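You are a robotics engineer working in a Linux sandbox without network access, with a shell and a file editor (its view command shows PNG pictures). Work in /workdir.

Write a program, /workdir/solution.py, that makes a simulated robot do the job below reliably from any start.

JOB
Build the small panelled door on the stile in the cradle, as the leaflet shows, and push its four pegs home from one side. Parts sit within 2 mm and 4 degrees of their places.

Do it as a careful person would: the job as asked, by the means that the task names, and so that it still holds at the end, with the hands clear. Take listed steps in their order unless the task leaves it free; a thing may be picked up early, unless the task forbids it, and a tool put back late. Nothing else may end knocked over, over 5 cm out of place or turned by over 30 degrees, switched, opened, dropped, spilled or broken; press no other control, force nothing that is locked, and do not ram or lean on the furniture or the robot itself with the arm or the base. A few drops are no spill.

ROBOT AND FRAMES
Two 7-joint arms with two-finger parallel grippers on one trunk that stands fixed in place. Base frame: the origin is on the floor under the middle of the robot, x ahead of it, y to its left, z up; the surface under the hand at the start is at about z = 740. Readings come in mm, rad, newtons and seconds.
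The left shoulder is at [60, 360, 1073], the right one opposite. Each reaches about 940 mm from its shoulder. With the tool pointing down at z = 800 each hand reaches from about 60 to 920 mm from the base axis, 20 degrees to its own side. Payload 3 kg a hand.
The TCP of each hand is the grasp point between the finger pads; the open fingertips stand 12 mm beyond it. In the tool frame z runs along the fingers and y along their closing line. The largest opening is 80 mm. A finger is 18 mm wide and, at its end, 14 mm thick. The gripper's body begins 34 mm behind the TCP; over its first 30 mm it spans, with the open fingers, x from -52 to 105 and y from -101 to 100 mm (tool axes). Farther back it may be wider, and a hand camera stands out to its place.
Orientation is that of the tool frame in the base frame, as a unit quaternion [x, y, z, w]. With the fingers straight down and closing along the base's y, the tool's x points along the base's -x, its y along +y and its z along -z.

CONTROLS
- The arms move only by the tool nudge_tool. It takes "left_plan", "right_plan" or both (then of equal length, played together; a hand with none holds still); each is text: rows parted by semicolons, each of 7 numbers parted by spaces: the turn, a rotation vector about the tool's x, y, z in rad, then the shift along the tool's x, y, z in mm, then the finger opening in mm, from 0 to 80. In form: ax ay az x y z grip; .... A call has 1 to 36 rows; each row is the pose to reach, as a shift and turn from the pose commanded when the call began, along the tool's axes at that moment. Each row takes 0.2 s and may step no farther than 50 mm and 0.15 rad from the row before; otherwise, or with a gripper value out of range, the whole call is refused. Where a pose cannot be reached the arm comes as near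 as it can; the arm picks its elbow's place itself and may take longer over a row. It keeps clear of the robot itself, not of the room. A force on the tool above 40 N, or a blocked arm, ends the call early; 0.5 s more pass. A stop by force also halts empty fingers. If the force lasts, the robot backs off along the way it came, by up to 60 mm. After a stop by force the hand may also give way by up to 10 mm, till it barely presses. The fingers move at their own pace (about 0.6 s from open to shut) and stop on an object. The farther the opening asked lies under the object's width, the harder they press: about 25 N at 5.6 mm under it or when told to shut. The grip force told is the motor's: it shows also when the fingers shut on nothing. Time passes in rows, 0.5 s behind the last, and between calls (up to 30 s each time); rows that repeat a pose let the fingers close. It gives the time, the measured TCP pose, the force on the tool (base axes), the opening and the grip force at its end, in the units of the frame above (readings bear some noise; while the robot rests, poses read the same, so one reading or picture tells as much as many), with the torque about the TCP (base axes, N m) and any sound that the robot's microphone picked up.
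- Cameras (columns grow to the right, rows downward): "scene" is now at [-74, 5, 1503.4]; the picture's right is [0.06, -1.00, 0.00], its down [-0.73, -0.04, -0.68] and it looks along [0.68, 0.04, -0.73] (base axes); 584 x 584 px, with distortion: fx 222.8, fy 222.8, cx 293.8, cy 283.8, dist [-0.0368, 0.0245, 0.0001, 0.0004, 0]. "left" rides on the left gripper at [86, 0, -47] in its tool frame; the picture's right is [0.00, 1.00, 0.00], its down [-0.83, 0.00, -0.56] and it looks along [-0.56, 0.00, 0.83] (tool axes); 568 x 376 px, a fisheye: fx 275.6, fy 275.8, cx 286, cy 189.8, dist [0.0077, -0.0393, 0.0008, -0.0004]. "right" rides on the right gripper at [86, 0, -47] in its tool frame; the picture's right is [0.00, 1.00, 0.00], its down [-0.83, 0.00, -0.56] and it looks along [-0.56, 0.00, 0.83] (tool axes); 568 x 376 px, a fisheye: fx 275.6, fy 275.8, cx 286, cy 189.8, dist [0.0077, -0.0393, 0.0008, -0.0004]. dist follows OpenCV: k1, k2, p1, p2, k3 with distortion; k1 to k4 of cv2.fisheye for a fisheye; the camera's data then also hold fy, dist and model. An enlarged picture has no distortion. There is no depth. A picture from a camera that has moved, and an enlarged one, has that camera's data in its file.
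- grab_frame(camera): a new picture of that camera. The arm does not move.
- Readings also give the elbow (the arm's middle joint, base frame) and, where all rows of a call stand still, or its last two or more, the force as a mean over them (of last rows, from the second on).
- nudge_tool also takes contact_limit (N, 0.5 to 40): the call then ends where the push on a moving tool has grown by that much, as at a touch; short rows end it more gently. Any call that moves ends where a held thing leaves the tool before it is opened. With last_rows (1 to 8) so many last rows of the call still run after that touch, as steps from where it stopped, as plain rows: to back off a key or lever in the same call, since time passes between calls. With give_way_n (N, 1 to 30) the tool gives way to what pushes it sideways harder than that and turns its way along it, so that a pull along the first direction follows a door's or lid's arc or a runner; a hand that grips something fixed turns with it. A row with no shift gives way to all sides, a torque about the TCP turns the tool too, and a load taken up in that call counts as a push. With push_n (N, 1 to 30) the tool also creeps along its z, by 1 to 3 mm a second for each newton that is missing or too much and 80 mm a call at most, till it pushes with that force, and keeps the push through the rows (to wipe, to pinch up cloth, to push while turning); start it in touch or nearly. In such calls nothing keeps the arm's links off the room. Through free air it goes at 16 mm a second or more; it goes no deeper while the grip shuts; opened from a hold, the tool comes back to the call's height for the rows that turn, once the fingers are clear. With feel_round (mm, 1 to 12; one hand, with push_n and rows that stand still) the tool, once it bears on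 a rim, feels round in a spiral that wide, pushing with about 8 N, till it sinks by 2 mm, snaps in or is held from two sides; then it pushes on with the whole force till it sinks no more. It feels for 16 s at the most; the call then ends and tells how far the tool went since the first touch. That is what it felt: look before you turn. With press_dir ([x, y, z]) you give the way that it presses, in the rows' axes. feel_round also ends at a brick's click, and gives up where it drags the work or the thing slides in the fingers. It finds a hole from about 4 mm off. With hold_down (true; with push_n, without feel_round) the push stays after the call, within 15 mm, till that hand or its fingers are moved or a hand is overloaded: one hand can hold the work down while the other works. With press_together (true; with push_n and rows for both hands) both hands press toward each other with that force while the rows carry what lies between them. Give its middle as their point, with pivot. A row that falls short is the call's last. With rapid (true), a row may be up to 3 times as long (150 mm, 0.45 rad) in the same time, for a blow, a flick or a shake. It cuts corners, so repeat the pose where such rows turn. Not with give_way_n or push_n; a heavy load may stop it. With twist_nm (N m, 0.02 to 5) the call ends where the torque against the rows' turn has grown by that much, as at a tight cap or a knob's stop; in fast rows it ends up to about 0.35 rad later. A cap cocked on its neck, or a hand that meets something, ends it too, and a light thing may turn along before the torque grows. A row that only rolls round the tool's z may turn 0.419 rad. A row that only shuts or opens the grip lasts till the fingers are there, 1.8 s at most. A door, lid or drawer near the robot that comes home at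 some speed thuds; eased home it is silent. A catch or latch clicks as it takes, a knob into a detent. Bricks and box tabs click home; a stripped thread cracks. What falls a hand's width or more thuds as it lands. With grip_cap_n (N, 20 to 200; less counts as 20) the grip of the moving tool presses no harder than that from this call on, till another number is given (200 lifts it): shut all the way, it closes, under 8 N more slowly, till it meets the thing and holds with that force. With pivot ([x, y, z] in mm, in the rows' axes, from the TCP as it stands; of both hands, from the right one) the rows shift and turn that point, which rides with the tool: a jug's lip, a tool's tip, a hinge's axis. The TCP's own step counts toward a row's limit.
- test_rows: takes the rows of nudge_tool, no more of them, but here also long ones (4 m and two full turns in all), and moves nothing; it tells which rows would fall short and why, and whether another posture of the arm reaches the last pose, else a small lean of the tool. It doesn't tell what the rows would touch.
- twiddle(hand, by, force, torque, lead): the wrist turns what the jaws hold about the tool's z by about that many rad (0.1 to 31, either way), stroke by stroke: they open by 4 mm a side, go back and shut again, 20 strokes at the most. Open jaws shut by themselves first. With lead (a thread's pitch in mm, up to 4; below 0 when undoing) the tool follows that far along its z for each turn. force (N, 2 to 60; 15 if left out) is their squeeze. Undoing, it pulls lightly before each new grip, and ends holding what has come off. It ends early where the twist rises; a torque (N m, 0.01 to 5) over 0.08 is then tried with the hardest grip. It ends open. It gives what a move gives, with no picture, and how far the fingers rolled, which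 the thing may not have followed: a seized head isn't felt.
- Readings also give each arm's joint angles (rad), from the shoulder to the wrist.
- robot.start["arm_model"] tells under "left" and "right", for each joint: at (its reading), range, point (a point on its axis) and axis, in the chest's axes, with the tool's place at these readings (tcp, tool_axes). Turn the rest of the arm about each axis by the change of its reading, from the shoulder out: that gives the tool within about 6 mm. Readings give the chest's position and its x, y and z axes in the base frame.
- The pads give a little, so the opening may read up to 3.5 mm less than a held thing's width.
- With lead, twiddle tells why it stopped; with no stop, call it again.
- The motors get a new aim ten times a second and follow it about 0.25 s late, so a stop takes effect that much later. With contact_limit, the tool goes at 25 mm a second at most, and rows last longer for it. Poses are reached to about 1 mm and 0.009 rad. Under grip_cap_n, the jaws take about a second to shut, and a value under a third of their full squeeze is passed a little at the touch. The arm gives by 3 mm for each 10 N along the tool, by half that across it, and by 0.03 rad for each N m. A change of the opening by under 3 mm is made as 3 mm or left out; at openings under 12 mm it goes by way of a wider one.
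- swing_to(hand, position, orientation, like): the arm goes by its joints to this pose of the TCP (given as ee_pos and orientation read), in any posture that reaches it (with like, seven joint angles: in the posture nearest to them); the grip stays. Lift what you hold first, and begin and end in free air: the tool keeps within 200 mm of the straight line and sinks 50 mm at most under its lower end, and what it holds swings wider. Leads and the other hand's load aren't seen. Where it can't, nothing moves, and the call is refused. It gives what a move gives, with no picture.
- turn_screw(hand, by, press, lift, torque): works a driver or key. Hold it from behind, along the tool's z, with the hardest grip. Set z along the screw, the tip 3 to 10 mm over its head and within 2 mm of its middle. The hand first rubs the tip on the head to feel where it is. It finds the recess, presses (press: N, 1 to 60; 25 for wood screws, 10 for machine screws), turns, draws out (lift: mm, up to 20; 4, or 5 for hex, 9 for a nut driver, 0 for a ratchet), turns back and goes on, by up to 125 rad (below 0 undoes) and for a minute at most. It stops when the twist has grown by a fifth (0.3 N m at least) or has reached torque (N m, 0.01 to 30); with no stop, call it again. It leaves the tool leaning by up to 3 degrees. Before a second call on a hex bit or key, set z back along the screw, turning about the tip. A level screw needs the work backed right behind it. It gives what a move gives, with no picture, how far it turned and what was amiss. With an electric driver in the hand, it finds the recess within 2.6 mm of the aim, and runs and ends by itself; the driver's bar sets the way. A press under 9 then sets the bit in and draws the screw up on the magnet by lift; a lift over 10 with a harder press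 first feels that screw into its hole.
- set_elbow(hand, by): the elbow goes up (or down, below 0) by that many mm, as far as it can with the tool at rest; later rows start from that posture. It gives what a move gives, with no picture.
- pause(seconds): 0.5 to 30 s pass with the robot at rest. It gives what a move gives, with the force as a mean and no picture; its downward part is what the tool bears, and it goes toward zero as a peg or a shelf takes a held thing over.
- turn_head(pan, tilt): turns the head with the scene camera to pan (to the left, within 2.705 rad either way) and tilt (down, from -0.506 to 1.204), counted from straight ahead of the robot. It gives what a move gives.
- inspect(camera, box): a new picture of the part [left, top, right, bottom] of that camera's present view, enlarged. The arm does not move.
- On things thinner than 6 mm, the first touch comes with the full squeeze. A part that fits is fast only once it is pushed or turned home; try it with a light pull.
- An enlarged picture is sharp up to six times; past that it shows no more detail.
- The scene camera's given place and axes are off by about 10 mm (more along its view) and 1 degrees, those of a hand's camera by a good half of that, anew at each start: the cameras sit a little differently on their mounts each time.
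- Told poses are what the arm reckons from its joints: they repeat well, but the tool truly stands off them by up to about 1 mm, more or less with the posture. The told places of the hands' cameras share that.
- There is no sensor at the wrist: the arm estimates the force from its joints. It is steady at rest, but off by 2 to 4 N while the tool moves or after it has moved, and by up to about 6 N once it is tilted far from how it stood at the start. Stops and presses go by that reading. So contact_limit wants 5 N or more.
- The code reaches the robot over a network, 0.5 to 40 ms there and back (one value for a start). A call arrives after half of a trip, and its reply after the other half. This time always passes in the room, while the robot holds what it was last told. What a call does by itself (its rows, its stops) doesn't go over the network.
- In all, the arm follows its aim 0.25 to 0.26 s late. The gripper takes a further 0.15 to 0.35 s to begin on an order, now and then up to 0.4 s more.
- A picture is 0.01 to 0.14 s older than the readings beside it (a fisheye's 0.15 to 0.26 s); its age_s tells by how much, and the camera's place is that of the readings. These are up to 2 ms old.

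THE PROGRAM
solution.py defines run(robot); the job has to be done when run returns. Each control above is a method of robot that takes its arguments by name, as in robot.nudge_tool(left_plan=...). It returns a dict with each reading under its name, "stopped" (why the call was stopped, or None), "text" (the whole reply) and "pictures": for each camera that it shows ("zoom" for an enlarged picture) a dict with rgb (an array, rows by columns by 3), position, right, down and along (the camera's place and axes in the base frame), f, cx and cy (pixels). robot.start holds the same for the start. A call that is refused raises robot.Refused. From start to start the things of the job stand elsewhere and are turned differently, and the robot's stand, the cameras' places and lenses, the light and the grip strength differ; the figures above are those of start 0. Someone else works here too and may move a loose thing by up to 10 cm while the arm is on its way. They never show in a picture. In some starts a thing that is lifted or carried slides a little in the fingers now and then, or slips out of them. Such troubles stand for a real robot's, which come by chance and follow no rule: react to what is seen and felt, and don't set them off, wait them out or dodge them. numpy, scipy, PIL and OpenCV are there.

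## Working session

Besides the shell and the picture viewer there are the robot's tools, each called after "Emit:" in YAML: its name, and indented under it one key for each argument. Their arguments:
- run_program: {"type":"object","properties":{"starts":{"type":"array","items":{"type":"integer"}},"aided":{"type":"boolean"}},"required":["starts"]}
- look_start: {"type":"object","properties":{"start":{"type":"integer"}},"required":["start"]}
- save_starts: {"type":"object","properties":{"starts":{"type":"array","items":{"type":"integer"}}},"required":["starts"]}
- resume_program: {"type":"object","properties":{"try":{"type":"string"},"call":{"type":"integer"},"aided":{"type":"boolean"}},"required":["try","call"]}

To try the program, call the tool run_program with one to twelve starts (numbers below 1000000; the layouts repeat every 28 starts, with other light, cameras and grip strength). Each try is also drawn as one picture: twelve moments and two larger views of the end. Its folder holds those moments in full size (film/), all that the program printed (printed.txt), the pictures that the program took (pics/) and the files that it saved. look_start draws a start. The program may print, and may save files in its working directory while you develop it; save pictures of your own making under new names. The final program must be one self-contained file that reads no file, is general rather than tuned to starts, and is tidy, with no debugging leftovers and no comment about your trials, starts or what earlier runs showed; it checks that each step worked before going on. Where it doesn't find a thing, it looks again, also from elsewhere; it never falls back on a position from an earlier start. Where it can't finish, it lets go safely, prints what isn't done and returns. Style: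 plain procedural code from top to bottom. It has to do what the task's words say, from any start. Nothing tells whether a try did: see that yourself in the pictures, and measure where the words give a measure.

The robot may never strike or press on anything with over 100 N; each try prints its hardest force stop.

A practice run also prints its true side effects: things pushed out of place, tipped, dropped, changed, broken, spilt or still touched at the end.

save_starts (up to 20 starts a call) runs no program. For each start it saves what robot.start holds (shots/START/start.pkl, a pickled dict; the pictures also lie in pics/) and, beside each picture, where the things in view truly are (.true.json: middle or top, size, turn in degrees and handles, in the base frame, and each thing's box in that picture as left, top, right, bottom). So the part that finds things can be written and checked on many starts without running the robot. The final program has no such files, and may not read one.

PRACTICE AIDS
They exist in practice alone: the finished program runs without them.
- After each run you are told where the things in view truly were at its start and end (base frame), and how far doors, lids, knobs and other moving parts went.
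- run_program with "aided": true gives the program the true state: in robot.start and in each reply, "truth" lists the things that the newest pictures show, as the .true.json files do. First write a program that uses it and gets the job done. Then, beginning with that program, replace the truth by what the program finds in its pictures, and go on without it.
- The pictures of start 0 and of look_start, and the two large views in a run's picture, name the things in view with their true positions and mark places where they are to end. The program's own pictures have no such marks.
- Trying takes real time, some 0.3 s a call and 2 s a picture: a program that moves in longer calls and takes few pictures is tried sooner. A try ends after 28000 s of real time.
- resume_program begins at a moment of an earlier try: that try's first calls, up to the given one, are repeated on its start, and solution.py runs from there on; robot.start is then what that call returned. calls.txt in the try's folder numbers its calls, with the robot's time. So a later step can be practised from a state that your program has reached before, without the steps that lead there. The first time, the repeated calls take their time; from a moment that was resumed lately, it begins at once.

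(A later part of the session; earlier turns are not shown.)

```bash
cd /workdir && ls src && wc -l src/*.py && cat build.sh && cat src/10_geometry.py src/20_shapes.py src/25_door.py
```

```text
10_geometry.py
20_shapes.py
25_door.py
30_arm.py
40_motion.py
50_seeing.py
55_finding.py
60_planning.py
65_looking.py
70_handling.py
75_joining.py
80_job.py
   86 src/10_geometry.py
  178 src/20_shapes.py
   43 src/25_door.py
  174 src/30_arm.py
  129 src/40_motion.py
  205 src/50_seeing.py
  196 src/55_finding.py
  245 src/60_planning.py
  162 src/65_looking.py
  204 src/70_handling.py
  128 src/75_joining.py
  119 src/80_job.py
 1869 total
#!/bin/bash
cd /workdir
if [ "$1" = final ]; then cat src/*.py > solution.py; else cat src/*.py dev/draw.py dev/debug.py $@ > solution.py; fi
python3 -c "import ast;ast.parse(open('solution.py').read())"
"""Builds the panelled door: middle rail, end rails, panels, top stile, pegs.

Every part is found by fitting its edges to pictures from the hand cameras. It is picked up,
passed from hand to hand where reach or grip demand it, lined up over its joint by sight, pushed
home and measured again. Lengths are in mm; poses are 4 x 4 matrices in the base frame.
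"""
import itertools

import cv2
import numpy as np
from scipy.spatial.transform import Rotation

HANDS = ('left', 'right')
OTHER = {'left': 'right', 'right': 'left'}
SIDE = {'left': 1, 'right': -1}
X, Y, Z = np.eye(3)
inv = np.linalg.inv
norm = np.linalg.norm
dice = np.random.default_rng(0)

things = {}     # name -> kind, pose, and while it is carried the hand and the pose in that hand
arms = {}       # hand -> kinematics, last readings, commanded pose and opening, camera correction


class Setback(Exception):
    """A step did not work; the caller looks again and tries anew."""


# ---------------------------------------------------------------- poses

def frame(R=np.eye(3), p=(0, 0, 0)):
    T = np.zeros(np.broadcast_shapes(np.shape(R)[:-2], np.shape(p)[:-1]) + (4, 4))
    T[..., :3, :3], T[..., :3, 3], T[..., 3, 3] = R, p, 1
    return T


def turn(axis, angle):
    K = np.cross(np.eye(3), axis)
    a = np.asarray(angle)[..., None, None]
    return np.eye(3) + np.sin(a) * K + (1 - np.cos(a)) * (K @ K)


def shift(x=0, y=0, z=0):
    return frame(p=(x, y, z))


def spin(axis, degrees):
    return frame(turn(axis, np.radians(degrees)))


def twist(v):
    """The pose of a shift v[:3] and a rotation vector v[3:]."""
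    v = np.asarray(v, float)
    return frame(Rotation.from_rotvec(v[..., 3:]).as_matrix(), v[..., :3])


def untwist(T):
    return np.r_[T[:3, 3], Rotation.from_matrix(T[:3, :3]).as_rotvec()]


def apart(A, B):
    """Distance and angle in degrees between two poses."""
    d = untwist(inv(A) @ B)
    return norm(d[:3]), np.degrees(norm(d[3:]))


def flip(R):
    return np.swapaxes(R, -1, -2)


def rotate(R, v):
    return (R @ np.asarray(v)[..., None])[..., 0]


def carry(T, points):
    return np.asarray(points, float) @ flip(T[..., :3, :3]) + (T[..., None, :3, 3] if T.ndim > 2 else T[:3, 3])


def unit(v):
    return v / (norm(v, axis=-1, keepdims=True) + 1e-12)


def grid(*axes):
    return np.array(list(itertools.product(*axes)), float)


# ---------------------------------------------------------------- shapes of the parts and the jig

def block(x, y, z, narrow=None):
    """Corners of a block; narrow = (axis, insets) draws in its second face along that axis."""
    corners = grid(x, y, z).reshape(2, 2, 2, 3)
    if narrow:
        face = np.moveaxis(corners, narrow[0], 0)[1]
        face -= np.sign(face - face.mean((0, 1))) * narrow[1]
    return corners


def ring(centre, radius, count=12):
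    """A circle round the x axis, as segments."""
    a = np.arange(count + 1) * 2 * np.pi / count
    p = np.array(centre) + radius / np.cos(np.pi / count) * np.c_[0 * a, np.cos(a), np.sin(a)]
    return list(zip(p, p[1:]))


def sample_lines(lines, step):
    points, ways = [np.zeros((0, 3))], [np.zeros((0, 3))]
    for a, b in np.array(lines, float):
        n = max(1, int(norm(b - a) / step))
        points.append(a + (b - a) * (np.arange(n)[:, None] + .5) / n)
        ways.append(np.tile(unit(b - a), (n, 1)))
    return np.concatenate(points), np.concatenate(ways)


def block_edges(blocks):
    return [e for c in blocks for axis in range(3) for e in np.moveaxis(c, axis, 2).reshape(4, 2, 3)]


def as_boxes(blocks):
    """Middles and half sizes."""
    return np.array([[c.mean((0, 1, 2)), np.ptp(c.reshape(8, 3), axis=0) / 2] for c in blocks])


def make_shape(blocks, bulk, step, lines=(), own_edges=True):
    """blocks hide what is behind them and give the edges to look for; bulk is what can collide."""
    planes = []
    for c in blocks:
        for face in itertools.chain(*(np.moveaxis(c, axis, 0) for axis in range(3))):
            n = unit(np.cross(face[1, 1] - face[0, 0], face[1, 0] - face[0, 1]))
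            n *= np.sign(n @ (face.mean((0, 1)) - c.mean((0, 1, 2))))
            planes.append(np.r_[n, n @ face[0, 0]])
    planes = np.array(planes)
    points, ways = sample_lines(block_edges(blocks) if own_edges else [], step)
    u = unit(np.cross(ways, [.31, .53, .79]))
    filled = np.zeros(len(points))
    for a in np.arange(72) * np.pi / 36:
        near = points + .1 * (u * np.cos(a) + np.cross(ways, u) * np.sin(a))
        outside = (near @ planes[:, :3].T - planes[:, 3]).reshape(len(near), len(blocks), 6).max(2)
        filled += (outside.min(1) < 1e-6) / 72
    crease = (abs(filled - .5) > .025) & (filled < .97)
    more_points, more_ways = sample_lines(lines, step)
    points = np.r_[points[crease], more_points]
    return dict(planes=planes.astype(np.float32), points=points, ways=np.r_[ways[crease], more_ways],
                normals=np.zeros_like(points), boxes=as_boxes(bulk), skin=sample_lines(block_edges(bulk), 6)[0],
                corners=np.reshape(bulk, (-1, 3)), radius=norm(blocks, axis=-1).max())


def rail_shape(middle):
    """x through the faces, z along the rail; an end rail has its groove towards +y."""
    blocks = [block((-3.5, 3.5), (-13 if middle else -20, 13), (-52, 52))]
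    holes = []
    for k in (-1, 1):
        blocks += [block((3.5 * k, 11 * k), (-20, 20), (-52, 52)), block((-3.9, 3.9), (-13, 13), (52 * k, 77.8 * k)),
                   block((-3.9, 3.9), (-13, 13), (77.8 * k, 81 * k), (2, (2.1, 2.1, 0)))]
        if not middle:
            holes += ring((-3.9, 0, 67 * k), 4.35) + ring((3.9, 0, 67 * k), 4.35)
    bulk = [block((-11, 11), (-20, 20), (-52, 52)), block((-4, 4), (-13, 13), (-81, 81))]
    return make_shape(blocks, bulk, 2.2, holes)


def stile_shape():
    """x through the faces, y along the stile, groove and mortises towards +z."""
    cuts = (-150, -139.4, -112.8, -13.3, 13.3, 112.8, 139.4, 150)
    blocks = [block((-11, 11), y, (-20, 20)) for y in (cuts[:2], cuts[-2:])]
    for i in range(1, 6):
        half, floor = (4.25, -10) if i % 2 else (3.45, 13)
        blocks += [block(x, cuts[i:i + 2], (-20, 20)) for x in ((-11, -half), (half, 11))]
        blocks.append(block((-half, half), cuts[i:i + 2], (-20, floor)))
    holes = [line for centre in grid((-11, 11), (-126.1, 126.1), [5.1]) for line in ring(centre, 4.35)]
    return make_shape(blocks, [block((-11, 11), (-150, 150), (-20, 20))], 3, holes)


def panel_shape():
    blocks = [block((-3, 3), (-48.9, 48.9), (-55.4, 55.4))]
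    for k in (-1, 1):
        blocks += [block((3 * k, 7 * k), (-39.7, 39.7), (-49.2, 49.2), (0, (0, 11.2, 11.2))),
                   block((-3, 3), (-48.9, 48.9), (55.4 * k, 58.5 * k), (2, (1.8, 1.8, 0)))]
    bulk = [block((-3, 3), (-49, 49), (-58, 58)), block((-7, 7), (-30, 30), (-40, 40))]
    return make_shape(blocks, bulk, 3)


def peg_shape():
    """x towards the tip, from the shoulder under the head. Its sides show as outlines only."""
    blocks = [carry(spin(X, a), block(x, (-.9 * r, .9 * r), (-.37 * r, .37 * r)))
              for x, r in (((-13.4, 0), 6.5), ((0, 19.5), 3.9)) for a in (0, 45, 90, 135)]
    rims = ring((-14, 0, 0), 5.6, 20) + ring((0, 0, 0), 6.5, 20) + ring((21, 0, 0), 2.6, 12)
    bulk = [block((-14, 0), (-5.5, 5.5), (-5.5, 5.5)), block((0, 21), (-3.5, 3.5), (-3.5, 3.5))]
    shape = make_shape(blocks, bulk, 3, rims, own_edges=False)
    side, ways = sample_lines([((-13, 6.5, 0), (0, 6.5, 0)), ((0, 3.9, 0), (18, 3.9, 0))], 1)
    for T in spin(X, np.arange(0, 360, 12)):
        for key, rows in (('points', carry(T, side)), ('ways', ways), ('normals', np.tile(T[:3, 1], (len(side), 1)))):
            shape[key] = np.r_[shape[key], rows]
    return shape


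def jig_shape():
    """The board with cradle, socket block, peg block and panel racks; z = 0 on the bench."""
    bulk = [block((-170, 170), (-430, 430), (0, 12)), block((-69.8, -44), (-375, -215), (12, 64))]
    for k in (-1, 1):
        bulk += [block((11.4 * k, 27 * k), (-95, 95), (12, 63)), block((-14, 14), (150.6 * k, 164 * k), (12, 52))]
        bulk += [block((x - 14, x + 14), (41 * k - 290, 58 * k - 290), (12, 52)) for x in (30, 105)]
    sockets = [block(x, (200, 400), (12, 44)) for x in ((-78, -64.5), (-55.5, -42))]
    sockets += [block((-64.5, -55.5), y, (12, 44)) for y in ((200, 216.3), (243.7, 286.3), (313.7, 356.3), (383.7, 400))]
    room = [block((-78, -42), (200, 400), (12, 44)), block((-12, 12), (-150, 150), (12, 36)),
            block((-600, 500), (-900, 900), (-80, 0)), block((-200, 400), (-1200, -640), (0, 330)),
            block((-150, 400), (620, 1000), (0, 130))]
    room += [block((195 + .6 * z, 500), (0, 460), (z, z + 45)) for z in range(0, 270, 45)]
    return make_shape(bulk + sockets, bulk + room, 5)


SHAPES = {'middle rail': rail_shape(True), 'end rail': rail_shape(False), 'stile': stile_shape(),
          'panel': panel_shape(), 'peg': peg_shape(), 'jig': jig_shape()}
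HALF_TURNS = [np.eye(4), spin(Y, 180), spin(Z, 180), spin(X, 180)]
SYMMETRIES = {'middle rail': HALF_TURNS, 'end rail': HALF_TURNS[:2], 'stile': HALF_TURNS[::2],
              'panel': HALF_TURNS, 'peg': list(spin(X, np.arange(0, 360, 15)))}


def tool_of(hand):
    """Where the tool truly stands: the pose told, put right by what its camera last saw."""
    return arms[hand]['pose'] @ arms[hand]['error']


def pose_of(name):
    thing = things[name]
    return tool_of(thing['hand']) @ thing['grip'] if thing.get('hand') else thing['pose']


def set_pose(name, T):
    thing = things[name]
    thing.update(dict(grip=inv(tool_of(thing['hand'])) @ T) if thing.get('hand') else dict(pose=T))


def shape_of(name):
    return SHAPES[things[name]['kind']]


def held_by(hand):
    return [name for name, thing in things.items() if thing.get('hand') == hand]


def carried():
    """The part that is between the jaws of a hand, if there is one."""
    return next((name for name, thing in things.items() if thing.get('hand') and not thing.get('rides')), None)


def let_go(name, lost=False):
    things[name].update(pose=pose_of(name), hand=None, rides=False, lost=lost)


def standing():
    """The things that are in no hand, and whose place is known."""
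    return [name for name, thing in things.items() if not thing.get('hand') and not thing.get('lost')]


def loose(kind=None):
    """The parts that are still to be fitted."""
    return [name for name, thing in things.items()
            if name not in ('jig', 'stile') and not thing.get('joint') and kind in (None, thing['kind'])]


def fitted():
    """The name of the part in each joint that is filled."""
    return {thing['joint']: name for name, thing in things.items() if thing.get('joint')}


# ---------------------------------------------------------------- the door

UPSIDE_DOWN = spin(Y, 180)
# joint -> kind of part, the stile it is measured from, its seat there, the way in and how deep it goes
JOINTS = {'middle rail': ('middle rail', 'stile', shift(z=72), -Z, 29),
          'left end rail': ('end rail', 'stile', shift(0, 126.1, 72) @ spin(Z, 180), -Z, 29),
          'right end rail': ('end rail', 'stile', shift(0, -126.1, 72), -Z, 29),
          'left panel': ('panel', 'stile', shift(0, 63, 71.5), -Z, 140),
          'right panel': ('panel', 'stile', shift(0, -63, 71.5), -Z, 140),
          'top stile': ('stile', 'stile', shift(z=144) @ UPSIDE_DOWN, -Z, 29),
          'lower left peg': ('peg', 'stile', shift(-11, 126.1, 5.1), X, 21),
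          'lower right peg': ('peg', 'stile', shift(-11, -126.1, 5.1), X, 21),
          'upper left peg': ('peg', 'top stile', UPSIDE_DOWN @ shift(-11, 126.1, -5.1), X, 21),
          'upper right peg': ('peg', 'top stile', UPSIDE_DOWN @ shift(-11, -126.1, -5.1), X, 21)}


def seat_of(joint):
    return pose_of(JOINTS[joint][1]) @ JOINTS[joint][2]


def way_into(joint):
    return pose_of('stile')[:3, :3] @ JOINTS[joint][3]


def goal_for(joint, short=0):
    """Where a part has to go, or a little short of it. Panels and the top stile follow the lean of the rails."""
    kind, depth, way, T = JOINTS[joint][0], JOINTS[joint][4], way_into(joint), seat_of(joint)
    if kind in ('panel', 'stile'):
        leans = [carry(pose_of(name), 75 * Z) - carry(seat_of(rail), 75 * Z) for rail, name in fitted().items()
                 if 'rail' in rail and (kind == 'stile' or apart(seat_of(rail), T)[0] < 100)]
        T = frame(p=np.mean(leans, 0) * [1, 1, 0]) @ T
    return dict(joint=joint, pose=frame(p=-way * short) @ T, way=way, depth=depth - short, short=short, cost=short / 12 + .5 * (short > 0))


def misfit(name, joint):
    """How far a part still has to go into its joint, how far it is off sideways, and by how many degrees."""
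    T, seat, way = pose_of(name), seat_of(joint), way_into(joint)
    offset = seat[:3, 3] - T[:3, 3]
    if things[name]['kind'] == 'peg':
        return offset @ way, norm(np.cross(offset, way)), np.degrees(np.arccos(min(1, T[:3, 0] @ way)))
    return offset @ way, norm(np.cross(offset, way)), apart(T, seat)[1]
```

```bash
cd /workdir && cat src/70_handling.py
```

```text
# ---------------------------------------------------------------- handling a part

def check_hold(name):
    """Raises a setback if the jaws have lost the part."""
    hand = things[name]['hand']
    for held in held_by(hand):
        things[held]['width'] = arms[hand]['gap']
        if arms[hand]['gap'] < 2.5:
            let_go(held, lost=True)
    if not held_by(hand):
        raise Setback('the %s slipped out of the jaws' % name)


def release(robot, hand):
    """Opens the jaws a little and backs out."""
    for name in held_by(hand):
        let_go(name)
    set_jaws(robot, hand, max(arms[hand]['gap'] + PLAY + 1, 13))
    glide(robot, hand, arms[hand]['aim'] @ shift(z=-45), 8)


def lift_askew(robot, hand, normal, stroke):
    """Draws a part that is pinched askew out of its slot: leaning against the pinch, so that it does not wedge."""
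    aim = arms[hand]['aim']
    lean = frame(p=3 * np.sign(normal @ aim[:3, 2]) * normal) @ aim
    glide(robot, hand, lean)
    glide(robot, hand, frame(p=stroke) @ lean, 15)
    glide(robot, hand, frame(p=stroke * 1.1) @ lean, grip_cap_n=200)


def check_neighbours(view, name):
    """Raises a setback if the view shows that another loose part has left its place."""
    for other in set(loose()) & set(standing()) - {name}:
        votes = support([view], other)
        if len(votes) > 150 and votes.mean() < .3:
            things[other]['lost'] = refit([view], other, None, 4, 4) < SEEN
            raise Setback('the %s has moved' % other)


def close_in(robot, name, plan):
    """Looks at the part from close by and shuts the jaws on it, where it lies or in the other hand."""
    hand, thing, giver = plan['hand'], things[name], things[name].get('hand')
    set_jaws(robot, hand, plan['width'] + PLAY + abs(plan['skew']) / 3)
    travel(robot, hand, plan['posture'])
    expected = pose_of(name)
    view = look(robot, hand, None, corners_of(name))
    if giver:
        check_hold(name)
    if refit([view], name, slides(name) if giver else None, 2.5 if giver else 2) < SEEN:
        if thing.get('rides') or not giver:
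            thing.update(hand=None, rides=False, lost=True)
        raise Setback('the %s is not where it was' % name)
    if max(apart(expected, pose_of(name))) > 6:
        raise Setback('the %s has moved' % name)
    if not giver:
        check_neighbours(view, name)
    target = as_told(hand, pose_of(name) @ plan['tool'] @ shift(z=3) @ spin(X, plan['skew']) @ shift(z=-3))
    glide(robot, hand, target @ shift(z=-45), grip_cap_n=20 if plan['skew'] else 200)
    if not glide(robot, hand, target, 4, contact_limit=10):
        glide(robot, hand, target @ shift(z=-STAND_OFF))
        thing['failed'] = thing.get('failed', []) + [plan['tool']]
        raise Setback('the hand met something on its way to the %s' % name)
    set_jaws(robot, hand, 0)
    if not -4.5 < arms[hand]['gap'] - plan['width'] < 2 + abs(plan['skew']) / 3:
        release(robot, hand)
        thing['failed'] = thing.get('failed', []) + [plan['tool']]
        raise Setback('the jaws did not close on the %s' % name)
    thing.update(pose=pose_of(name), hand=hand, grip=inv(plan['tool']), rides=False, failed=[])


def lift(robot, name, plan):
    """Takes a part from where it lies. What is wedged in it rides along."""
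    hand, stroke, riders = plan['hand'], way_out(name), set(wedge_of(name)) - {name}
    rest(robot, OTHER[hand])
    close_in(robot, name, plan)
    tool = things[name]['pose'] @ plan['tool']
    for rider in riders:
        things[rider].update(grip=inv(tool) @ pose_of(rider), hand=hand, rides=True)
    if plan['skew']:
        lift_askew(robot, hand, tool[:3, 1], stroke)
    else:
        glide(robot, hand, frame(p=stroke) @ arms[hand]['aim'], 5)
    check_hold(name)
    if riders:
        raise Setback('the %s sticks to another rail' % name)


def lever_apart(robot, name, wedge):
    """With each of two wedged rails in a hand: folds them together till a shoulder levers the tenon out."""
    hand, host = things[name]['hand'], wedge[wedge[0] == name]
    arm, lever = arms[hand], lever_of(wedge)
    own, other = (pose_of(rail)[:3, 2] * np.sign(pose_of(rail)[:3, 2] @ lever) for rail in (name, host))
    hinge = frame(p=pose_of(wedge[0])[:3, 3] - 77 * lever)
    folded = hinge @ spin(unit(np.cross(own, other)), max(0, np.degrees(np.arccos(own @ other)) - 32)) @ inv(hinge) @ arm['aim']
    glide(robot, hand, folded, 2)
    way, unloaded, peak = unit((arms[OTHER[hand]]['pose'] - folded)[:3, 3]), arm['force'], 0
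    for distance in range(4, 80, 4):
        glide(robot, hand, frame(p=way * distance) @ folded, 1.5)
        peak = max(peak, norm(arm['force'] - unloaded))
        if peak > 33 or norm(arm['force'] - unloaded) < peak - 6:
            break
    glide(robot, hand, folded, 3)
    if not push(robot, hand, -way, 35, 9):
        release(robot, hand)
        things[name].update(grip=inv(tool_of(OTHER[hand])) @ pose_of(name), hand=OTHER[hand], rides=True)
        raise Setback('the rails would not come apart')


def hand_over(robot, name, goals):
    """The free hand takes a part from the other one, or takes it off the rail that it sticks to."""
    giver, taker, wedge = things[name]['hand'], OTHER[things[name]['hand']], wedge_of(name)
    plan = not held_by(taker) and plan_hand_over(name, goals)
    if not plan:
        things[carried()]['awkward'] = True
        raise Setback('there is no way to pass on the %s' % name)
    rest(robot, taker)
    travel(robot, giver, plan['offer'])
    close_in(robot, name, plan)
    if held_by(giver):
        lever_apart(robot, name, wedge or (name, *held_by(giver)))
    else:
        release(robot, giver)
    rest(robot, giver)
    check_hold(name)


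def study_grip(robot, name):
    """Measures how the part sits in the hand; a rail also shows its groove and hole well from here."""
    view = look(robot, things[name]['hand'], None, corners_of(name))
    check_hold(name)
    if refit([view], name, slides(name)) > SEEN and 'rail' in name:
        weigh_rails([view], [name])


def pick_up(robot, names, goals):
    """Picks up the part that is easiest to bring to one of the goals; tells whether there was one."""
    plans = {name: plan_pick(name, ways_in(name, goals)) for name in names}
    name = min(plans, key=lambda name: plans[name][0], default=None)
    if name and plans[name][1]:
        lift(robot, name, plans[name][1])
    return bool(carried())


def bring(robot, name, goals):
    """Passes a held part on until a hand can carry it before one of the goals. Returns that goal."""
    thing, kind = things[name], things[name]['kind']
    goals = ways_in(name, goals)
    for _ in range(4):
        study_grip(robot, name)
        if thing['kind'] != kind:
            raise Setback('the %s is of the other kind' % name)
        hand = thing['hand']
        _, goal, posture = plan_placing(name, hand, inv(thing['grip']), goals, held_costs(name, goals, .8))
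        if goal:
            rest(robot, OTHER[hand])
            travel(robot, hand, posture)
            thing['grip'] = thing['grip'] @ inv(goal['turn'])
            return dict(goal, pose=goal['pose'] @ inv(goal['turn']))
        hand_over(robot, name, goals)
    thing['awkward'] = True
    raise Setback('there is no way to bring the %s to its place' % name)


def free_spots(name):
    """Places on the bench before the board, clear of the other parts, the nearest first."""
    spots = carry(pose_of('jig'), grid([-265], np.arange(-360, 361, 90), [0]))
    room = -depth_inside(spots[:, None], obstacles([name, 'jig']))
    return spots[np.argsort(norm(spots - pose_of(name)[:3, 3], axis=1) + 10 * np.maximum(0, 170 - room))][:3]


def put_aside(robot, name):
    """Lays a part flat on the bench."""
    lying = [spin(Z, yaw) @ spin(Y, side) for yaw, side in grid(np.arange(0, 180, 30), (-90, 90))]
    goals = [dict(pose=frame(p=spot + shape_of(name)['boxes'][0, 1, 0] * Z) @ T, way=-Z, depth=20, cost=k / 2)
             for k, spot in enumerate(free_spots(name)) for T in lying]
    if things[name].get('rides'):
        hand_over(robot, name, ways_in(name, goals))
    if not carried() and not pick_up(robot, [name], goals):
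        raise Setback('there is no grip on the %s' % name)
    goal, hand = bring(robot, name, goals), things[name]['hand']
    view = look(robot, hand, None, corners_of(name))
    check_hold(name)
    refit([view], name, slides(name))
    glide(robot, hand, as_told(hand, shift(z=5) @ goal['pose'] @ inv(things[name]['grip'])), 8, contact_limit=15)
    push(robot, hand, -Z, 8, 8)
    release(robot, hand)
    things[name]['lost'] = refit([look(robot, hand, None, corners_of(name))], name, None, 3, 3) < SEEN


def set_down(robot, hand):
    """Lowers what a hand holds onto the bench however it hangs in the jaws, and lets go."""
    names = held_by(hand)
    T = frame(p=free_spots(names[0])[0]) @ DOWN
    corners = np.concatenate([carry(things[name]['grip'], shape_of(name)['corners']) for name in names] + [[12 * Z]])
    rest(robot, OTHER[hand])
    cost, posture = best_posture(hand, [shift(z=corners[:, 2].max() + 40) @ T], obstacles(names))
    if np.isfinite(cost):
        travel(robot, hand, posture)
    push(robot, hand, -Z, carry(tool_of(hand), corners)[:, 2].min() - BENCH + 10, 10)
    for name in names:
        let_go(name, lost=True)
    release(robot, hand)
```

```bash
cd /workdir && cat src/75_joining.py src/80_job.py
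```

```text
# ---------------------------------------------------------------- making the joints

def post_watcher(robot, name, goal):
    """Takes the free hand to where its camera sees the joint from another side; returns the hands that see it."""
    hand, kind = things[name]['hand'], things[name]['kind']
    poses = [frame(p=-goal['way'] * (goal['depth'] + 5) * k) @ goal['pose'] for k in (1, .5, 0)]
    tools = [T @ inv(things[name]['grip']) for T in poses]
    points = carry(poses[0], grid((4, 12, 20), (-3, 3), (-3, 3))) if kind == 'peg' else carry(poses[1], shape_of(name)['skin'][::4])
    azimuth = {'panel': 20, 'stile': 20, 'peg': 70}.get(kind, 55) * SIDE[hand]
    for distance in (200, 270, 340, 420)[kind != 'peg':]:
        posture = viewpoint(OTHER[hand], points, azimuth, 28, distance, tools + [tools[-1] @ shift(z=-45)])
        if posture is not None:
            set_jaws(robot, OTHER[hand], 80)
            travel(robot, OTHER[hand], posture)
            return hand, OTHER[hand]
    return hand,


def look_at_joint(robot, name, way, eyes):
    """Views of a part, with close ones of the end that goes in."""
    part = corners_of(name)
    end = part[part @ way > (part @ way).max() - 8]
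    spots = [end.mean(0) + grid(*[(-30, 30)] * 3)]
    if things[name]['kind'] == 'stile':
        spots = [spots[0] + pose_of(name)[:3, 1] * y for y in (-120, 120)]
    return [look(robot, hand, None, part, *spots) for hand in eyes]


def line_up(robot, name, goal, eyes):
    """Brings the part to just before its joint, by sight."""
    hand = things[name]['hand']
    for attempt in range(6):
        views = look_at_joint(robot, name, goal['way'], eyes)
        check_hold(name)
        if refit(views, name, slides(name)) < SEEN:
            raise Setback('the %s is not seen in the hand' % name)
        target = goal_for(goal['joint'], goal['short'] + goal['depth'] + 5)['pose']
        if things[name]['kind'] == 'peg':
            set_pose(name, pose_of(name) @ spin(X, -np.degrees(untwist(inv(target) @ pose_of(name))[3])))
        if np.isinf(held_costs(name, [goal_for(goal['joint'], goal['short'])], -1)[0]):
            raise Setback('the %s has slid in the jaws' % name)
        error = largest_gap(name, pose_of(name), target)
        if glide(robot, hand, target @ inv(pose_of(name)) @ arms[hand]['aim'], 6, contact_limit=15) and error < 1.2 + .2 * attempt:
            return
    raise Setback('the %s would not line up' % name)


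def measure_joint(robot, name, joint, eyes, missing):
    """Looks whether a part that was let go stands in the joint, and how far it stands proud."""
    thing, way, depth = things[name], way_into(joint), JOINTS[joint][4]
    thing.update(joint=joint, lost=False, inspected=False, proud=max(0, missing), pose=frame(p=-way * max(0, missing)) @ seat_of(joint))
    inward = way @ thing['pose'][:3, :3]
    changes = frame(p=inward * (thing['proud'] - np.arange(0, depth, .7))[:, None])
    views = look_at_joint(robot, name, way, eyes)
    if refit(views, name, changes, .4 + abs(inward), 2 if thing['kind'] == 'peg' else .5) < SEEN:
        thing.update(joint=None, lost=True)
        raise Setback('the %s does not stand in its joint' % name)
    proud, aside, degrees = misfit(name, joint)
    thing.update(proud=max(0, proud), seated=np.hypot(proud, aside) < 2 and degrees < (6 if thing['kind'] == 'peg' else 4))


def insert(robot, name, goal):
    """Pushes the held part into its joint and lets go."""
    hand, joint, way = things[name]['hand'], goal['joint'], goal['way']
    eyes, level = post_watcher(robot, name, goal), things[name]['kind'] == 'peg'
    for _ in range(3):
        line_up(robot, name, goal, eyes)
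        for force in (8, 22):
            missing = misfit(name, joint)[0] - goal['short']
            if force == 8 or 1 < missing < goal['depth'] - 5:
                push(robot, hand, way, missing + (1.5 if level else force / 2.5) * (not goal['short']), force)
                check_hold(name)
            if arms[hand]['hindered']:
                rest(robot, OTHER[hand])
                eyes = [hand]
        missing = misfit(name, joint)[0] - goal['short']
        if missing < 4 or missing < goal['depth'] / 2 < 20:
            release(robot, hand)
            return measure_joint(robot, name, joint, eyes, missing + goal['short'] * level)
        glide(robot, hand, frame(p=-way * (goal['depth'] + 8 - missing)) @ arms[hand]['aim'], 3)
    raise Setback('the %s would not go in' % name)


def press_home(robot, name):
    """Presses with shut fingertips on a part that stands proud of its seat."""
    joint, kind = things[name]['joint'], things[name]['kind']
    way, missing, T = way_into(joint), things[name]['proud'], pose_of(name)
    spot = T[:3, 3] + way * ((corners_of(name) - T[:3, 3]) @ way).min()
    if kind == 'stile':
        spot += T[:3, 1] * np.clip(-8000 * T[:3, 1] @ way, -100, 100)
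    plan = plan_press(name, spot, way, missing)
    if not plan:
        raise Setback('the %s cannot be pressed home' % name)
    hand = plan['hand']
    rest(robot, OTHER[hand])
    set_jaws(robot, hand, 0)
    travel(robot, hand, plan['posture'])
    settle([look(robot, hand, None, corners_of(name))])
    touch = as_told(hand, frame(p=pose_of(name)[:3, 3] - T[:3, 3]) @ plan['tool'])
    glide(robot, hand, frame(p=-way * 6) @ touch, 8, contact_limit=15)
    push(robot, hand, way, missing + (9 if kind == 'peg' else 22), 28)
    glide(robot, hand, frame(p=-way * 45) @ touch, 8)
    measure_joint(robot, name, joint, [hand], 0)


def face_door(robot, hand, points):
    """Takes a hand to where its camera sees these points of the door from the front and from its own side."""
    rest(robot, OTHER[hand])
    for distance in (230, 300, 380):
        posture = viewpoint(hand, points, -50 * SIDE[hand], 22, distance)
        if posture is not None:
            set_jaws(robot, hand, 80)
            return travel(robot, hand, posture)
    raise Setback('the %s hand has no view of the door' % hand)


def inspect_door(robot):
    """Measures each part of the door once more, from the side on which it stands."""
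    for hand in HANDS:
        joints = [joint for joint in fitted() if OTHER[hand] not in joint and not things[fitted()[joint]].get('inspected')]
        if joints:
            face_door(robot, hand, np.array([seat_of(joint)[:3, 3] for joint in joints]))
        for joint in joints:
            name = fitted()[joint]
            measure_joint(robot, name, joint, [hand], things[name]['proud'])
            things[name]['inspected'] = True


# ---------------------------------------------------------------- the job

RAILS = {'rail %d' % k: 'middle rail' for k in (1, 2, 3)}
PROUD = {'panel': 3, 'stile': 1.1, 'peg': 1.1}      # a part that stands farther out of its seat is pressed home
EARLY = ('right end rail', 'lower left peg', 'lower right peg')     # these leave more room for the rest
SHORT = {'panel': (0, 8, 16, 24), 'peg': (0, 3, 6, 10)}     # how early the jaws may let go where they have no room


def lying_on(name):
    """The loose parts that are in the way of lifting this one."""
    group = wedge_of(name) or [name]
    return [other for other in loose() if other not in group
            and any(reaches_into(low, other, range(8, 60, 8)) > 0 and pose_of(other)[2, 3] > pose_of(low)[2, 3] for low in group)]


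def clear_way(robot, kind, goals):
    """Puts aside a loose part that lies on one of this kind, or hems it in."""
    for name in loose(kind):
        for other in lying_on(name):
            return put_aside(robot, (lying_on(other) or [other])[0])
        for other in loose():
            if other != name and things[other]['kind'] not in ('panel', 'peg') and plan_pick(name, ways_in(name, goals), [other])[1]:
                return put_aside(robot, other)
    things[loose(kind)[0]]['lost'] = kind != 'peg'
    raise Setback('there is no grip on the %s' % kind)


def fit_next(robot, kind):
    """Fits one loose part of this kind, or first clears the way for it."""
    goals = [goal_for(joint, short) for joint in JOINTS for short in SHORT.get(kind, [0])
             if JOINTS[joint][0] == kind and joint not in fitted()]
    due = [goal for goal in goals if goal['joint'] in EARLY] or goals
    later = [dict(goal, cost=goal['cost'] + 3) for goal in goals if 'upper' in goal['joint'] and due is not goals]
    free = [part for name in loose(kind) if not lying_on(name) for part in wedge_of(name) or [name]]
    if carried() and carried() not in loose(kind):
        put_aside(robot, carried())
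    elif carried() or pick_up(robot, free, due) or (later and pick_up(robot, free, later)):
        insert(robot, carried(), bring(robot, carried(), due + later))
    else:
        clear_way(robot, kind, due)


def find_lost(robot, name):
    """Looks for a part in the joint at which it was last known, then round that place."""
    last = pose_of(name)
    for joint in JOINTS:
        if JOINTS[joint][0] == things[name]['kind'] and joint not in fitted():
            missing, aside, _ = misfit(name, joint)
            if aside < 6 and missing < JOINTS[joint][4] + 15:
                hand = 'right' if 'right' in joint else 'left'
                face_door(robot, hand, carry(seat_of(joint), shape_of(name)['corners']))
                try:
                    return measure_joint(robot, name, joint, [hand], min(missing, JOINTS[joint][4] / 3))
                except Setback:
                    set_pose(name, last)
    thing = things.pop(name)
    try:
        find_parts(robot, {name: thing['kind']}, last[:3, 3] * [1, 1, 0] + (BENCH + 30) * Z)
    finally:
        things.setdefault(name, thing)


def next_step(robot):
    """Does what is due next; tells whether there was anything left to do."""
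    busy = [hand for hand in HANDS if held_by(hand)]
    for hand in busy:
        set_jaws(robot, hand, 0)
        check_hold(held_by(hand)[0])
    riders = [name for name in things if things[name].get('rides')]
    lost = [name for name in things if things[name].get('lost')]
    proud = [name for name in fitted().values()
             if things[name]['proud'] > PROUD.get(things[name]['kind'], 1.5) and things[name].get('pressed', 0) < 3]
    kinds = [kind for kind, *_ in JOINTS.values() if loose(kind)]
    if not set(RAILS) <= set(things):
        things.clear()
        views = find_jig(robot)
        find_parts(robot, RAILS, carry(pose_of('jig'), (-10, 330, 20)), views)
    elif busy and (things[carried()].pop('awkward', False) or len(busy) > 1):
        set_down(robot, things[carried()]['hand'])
    elif riders:
        put_aside(robot, riders[0])
    elif lost and not busy:
        find_lost(robot, lost[0])
    elif proud and not busy:
        things[proud[0]]['pressed'] = things[proud[0]].get('pressed', 0) + 1
        press_home(robot, proud[0])
    elif kinds:
        fit_next(robot, kinds[0])
    elif not all(things[name]['inspected'] for name in fitted().values()):
        inspect_door(robot)
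    else:
        return False
    return True


def leave(robot):
    """Sets down what is still held and takes both hands clear."""
    for hand in HANDS * 3:
        try:
            if held_by(hand):
                set_down(robot, hand)
            rest(robot, hand)
        except Setback as setback:
            print(setback)


def run(robot):
    set_up_arms(robot.start)
    setbacks = []
    while len(setbacks) < 30 and max(map(setbacks.count, setbacks), default=0) < 4:
        try:
            if not next_step(robot):
                break
        except Setback as setback:
            print(setback)
            setbacks.append(str(setback))
    leave(robot)
    undone = [joint for joint in JOINTS if joint not in fitted() or not things[fitted()[joint]]['seated']]
    print('not in place: ' + ', '.join(undone) if undone else 'the door is built and pegged')
```

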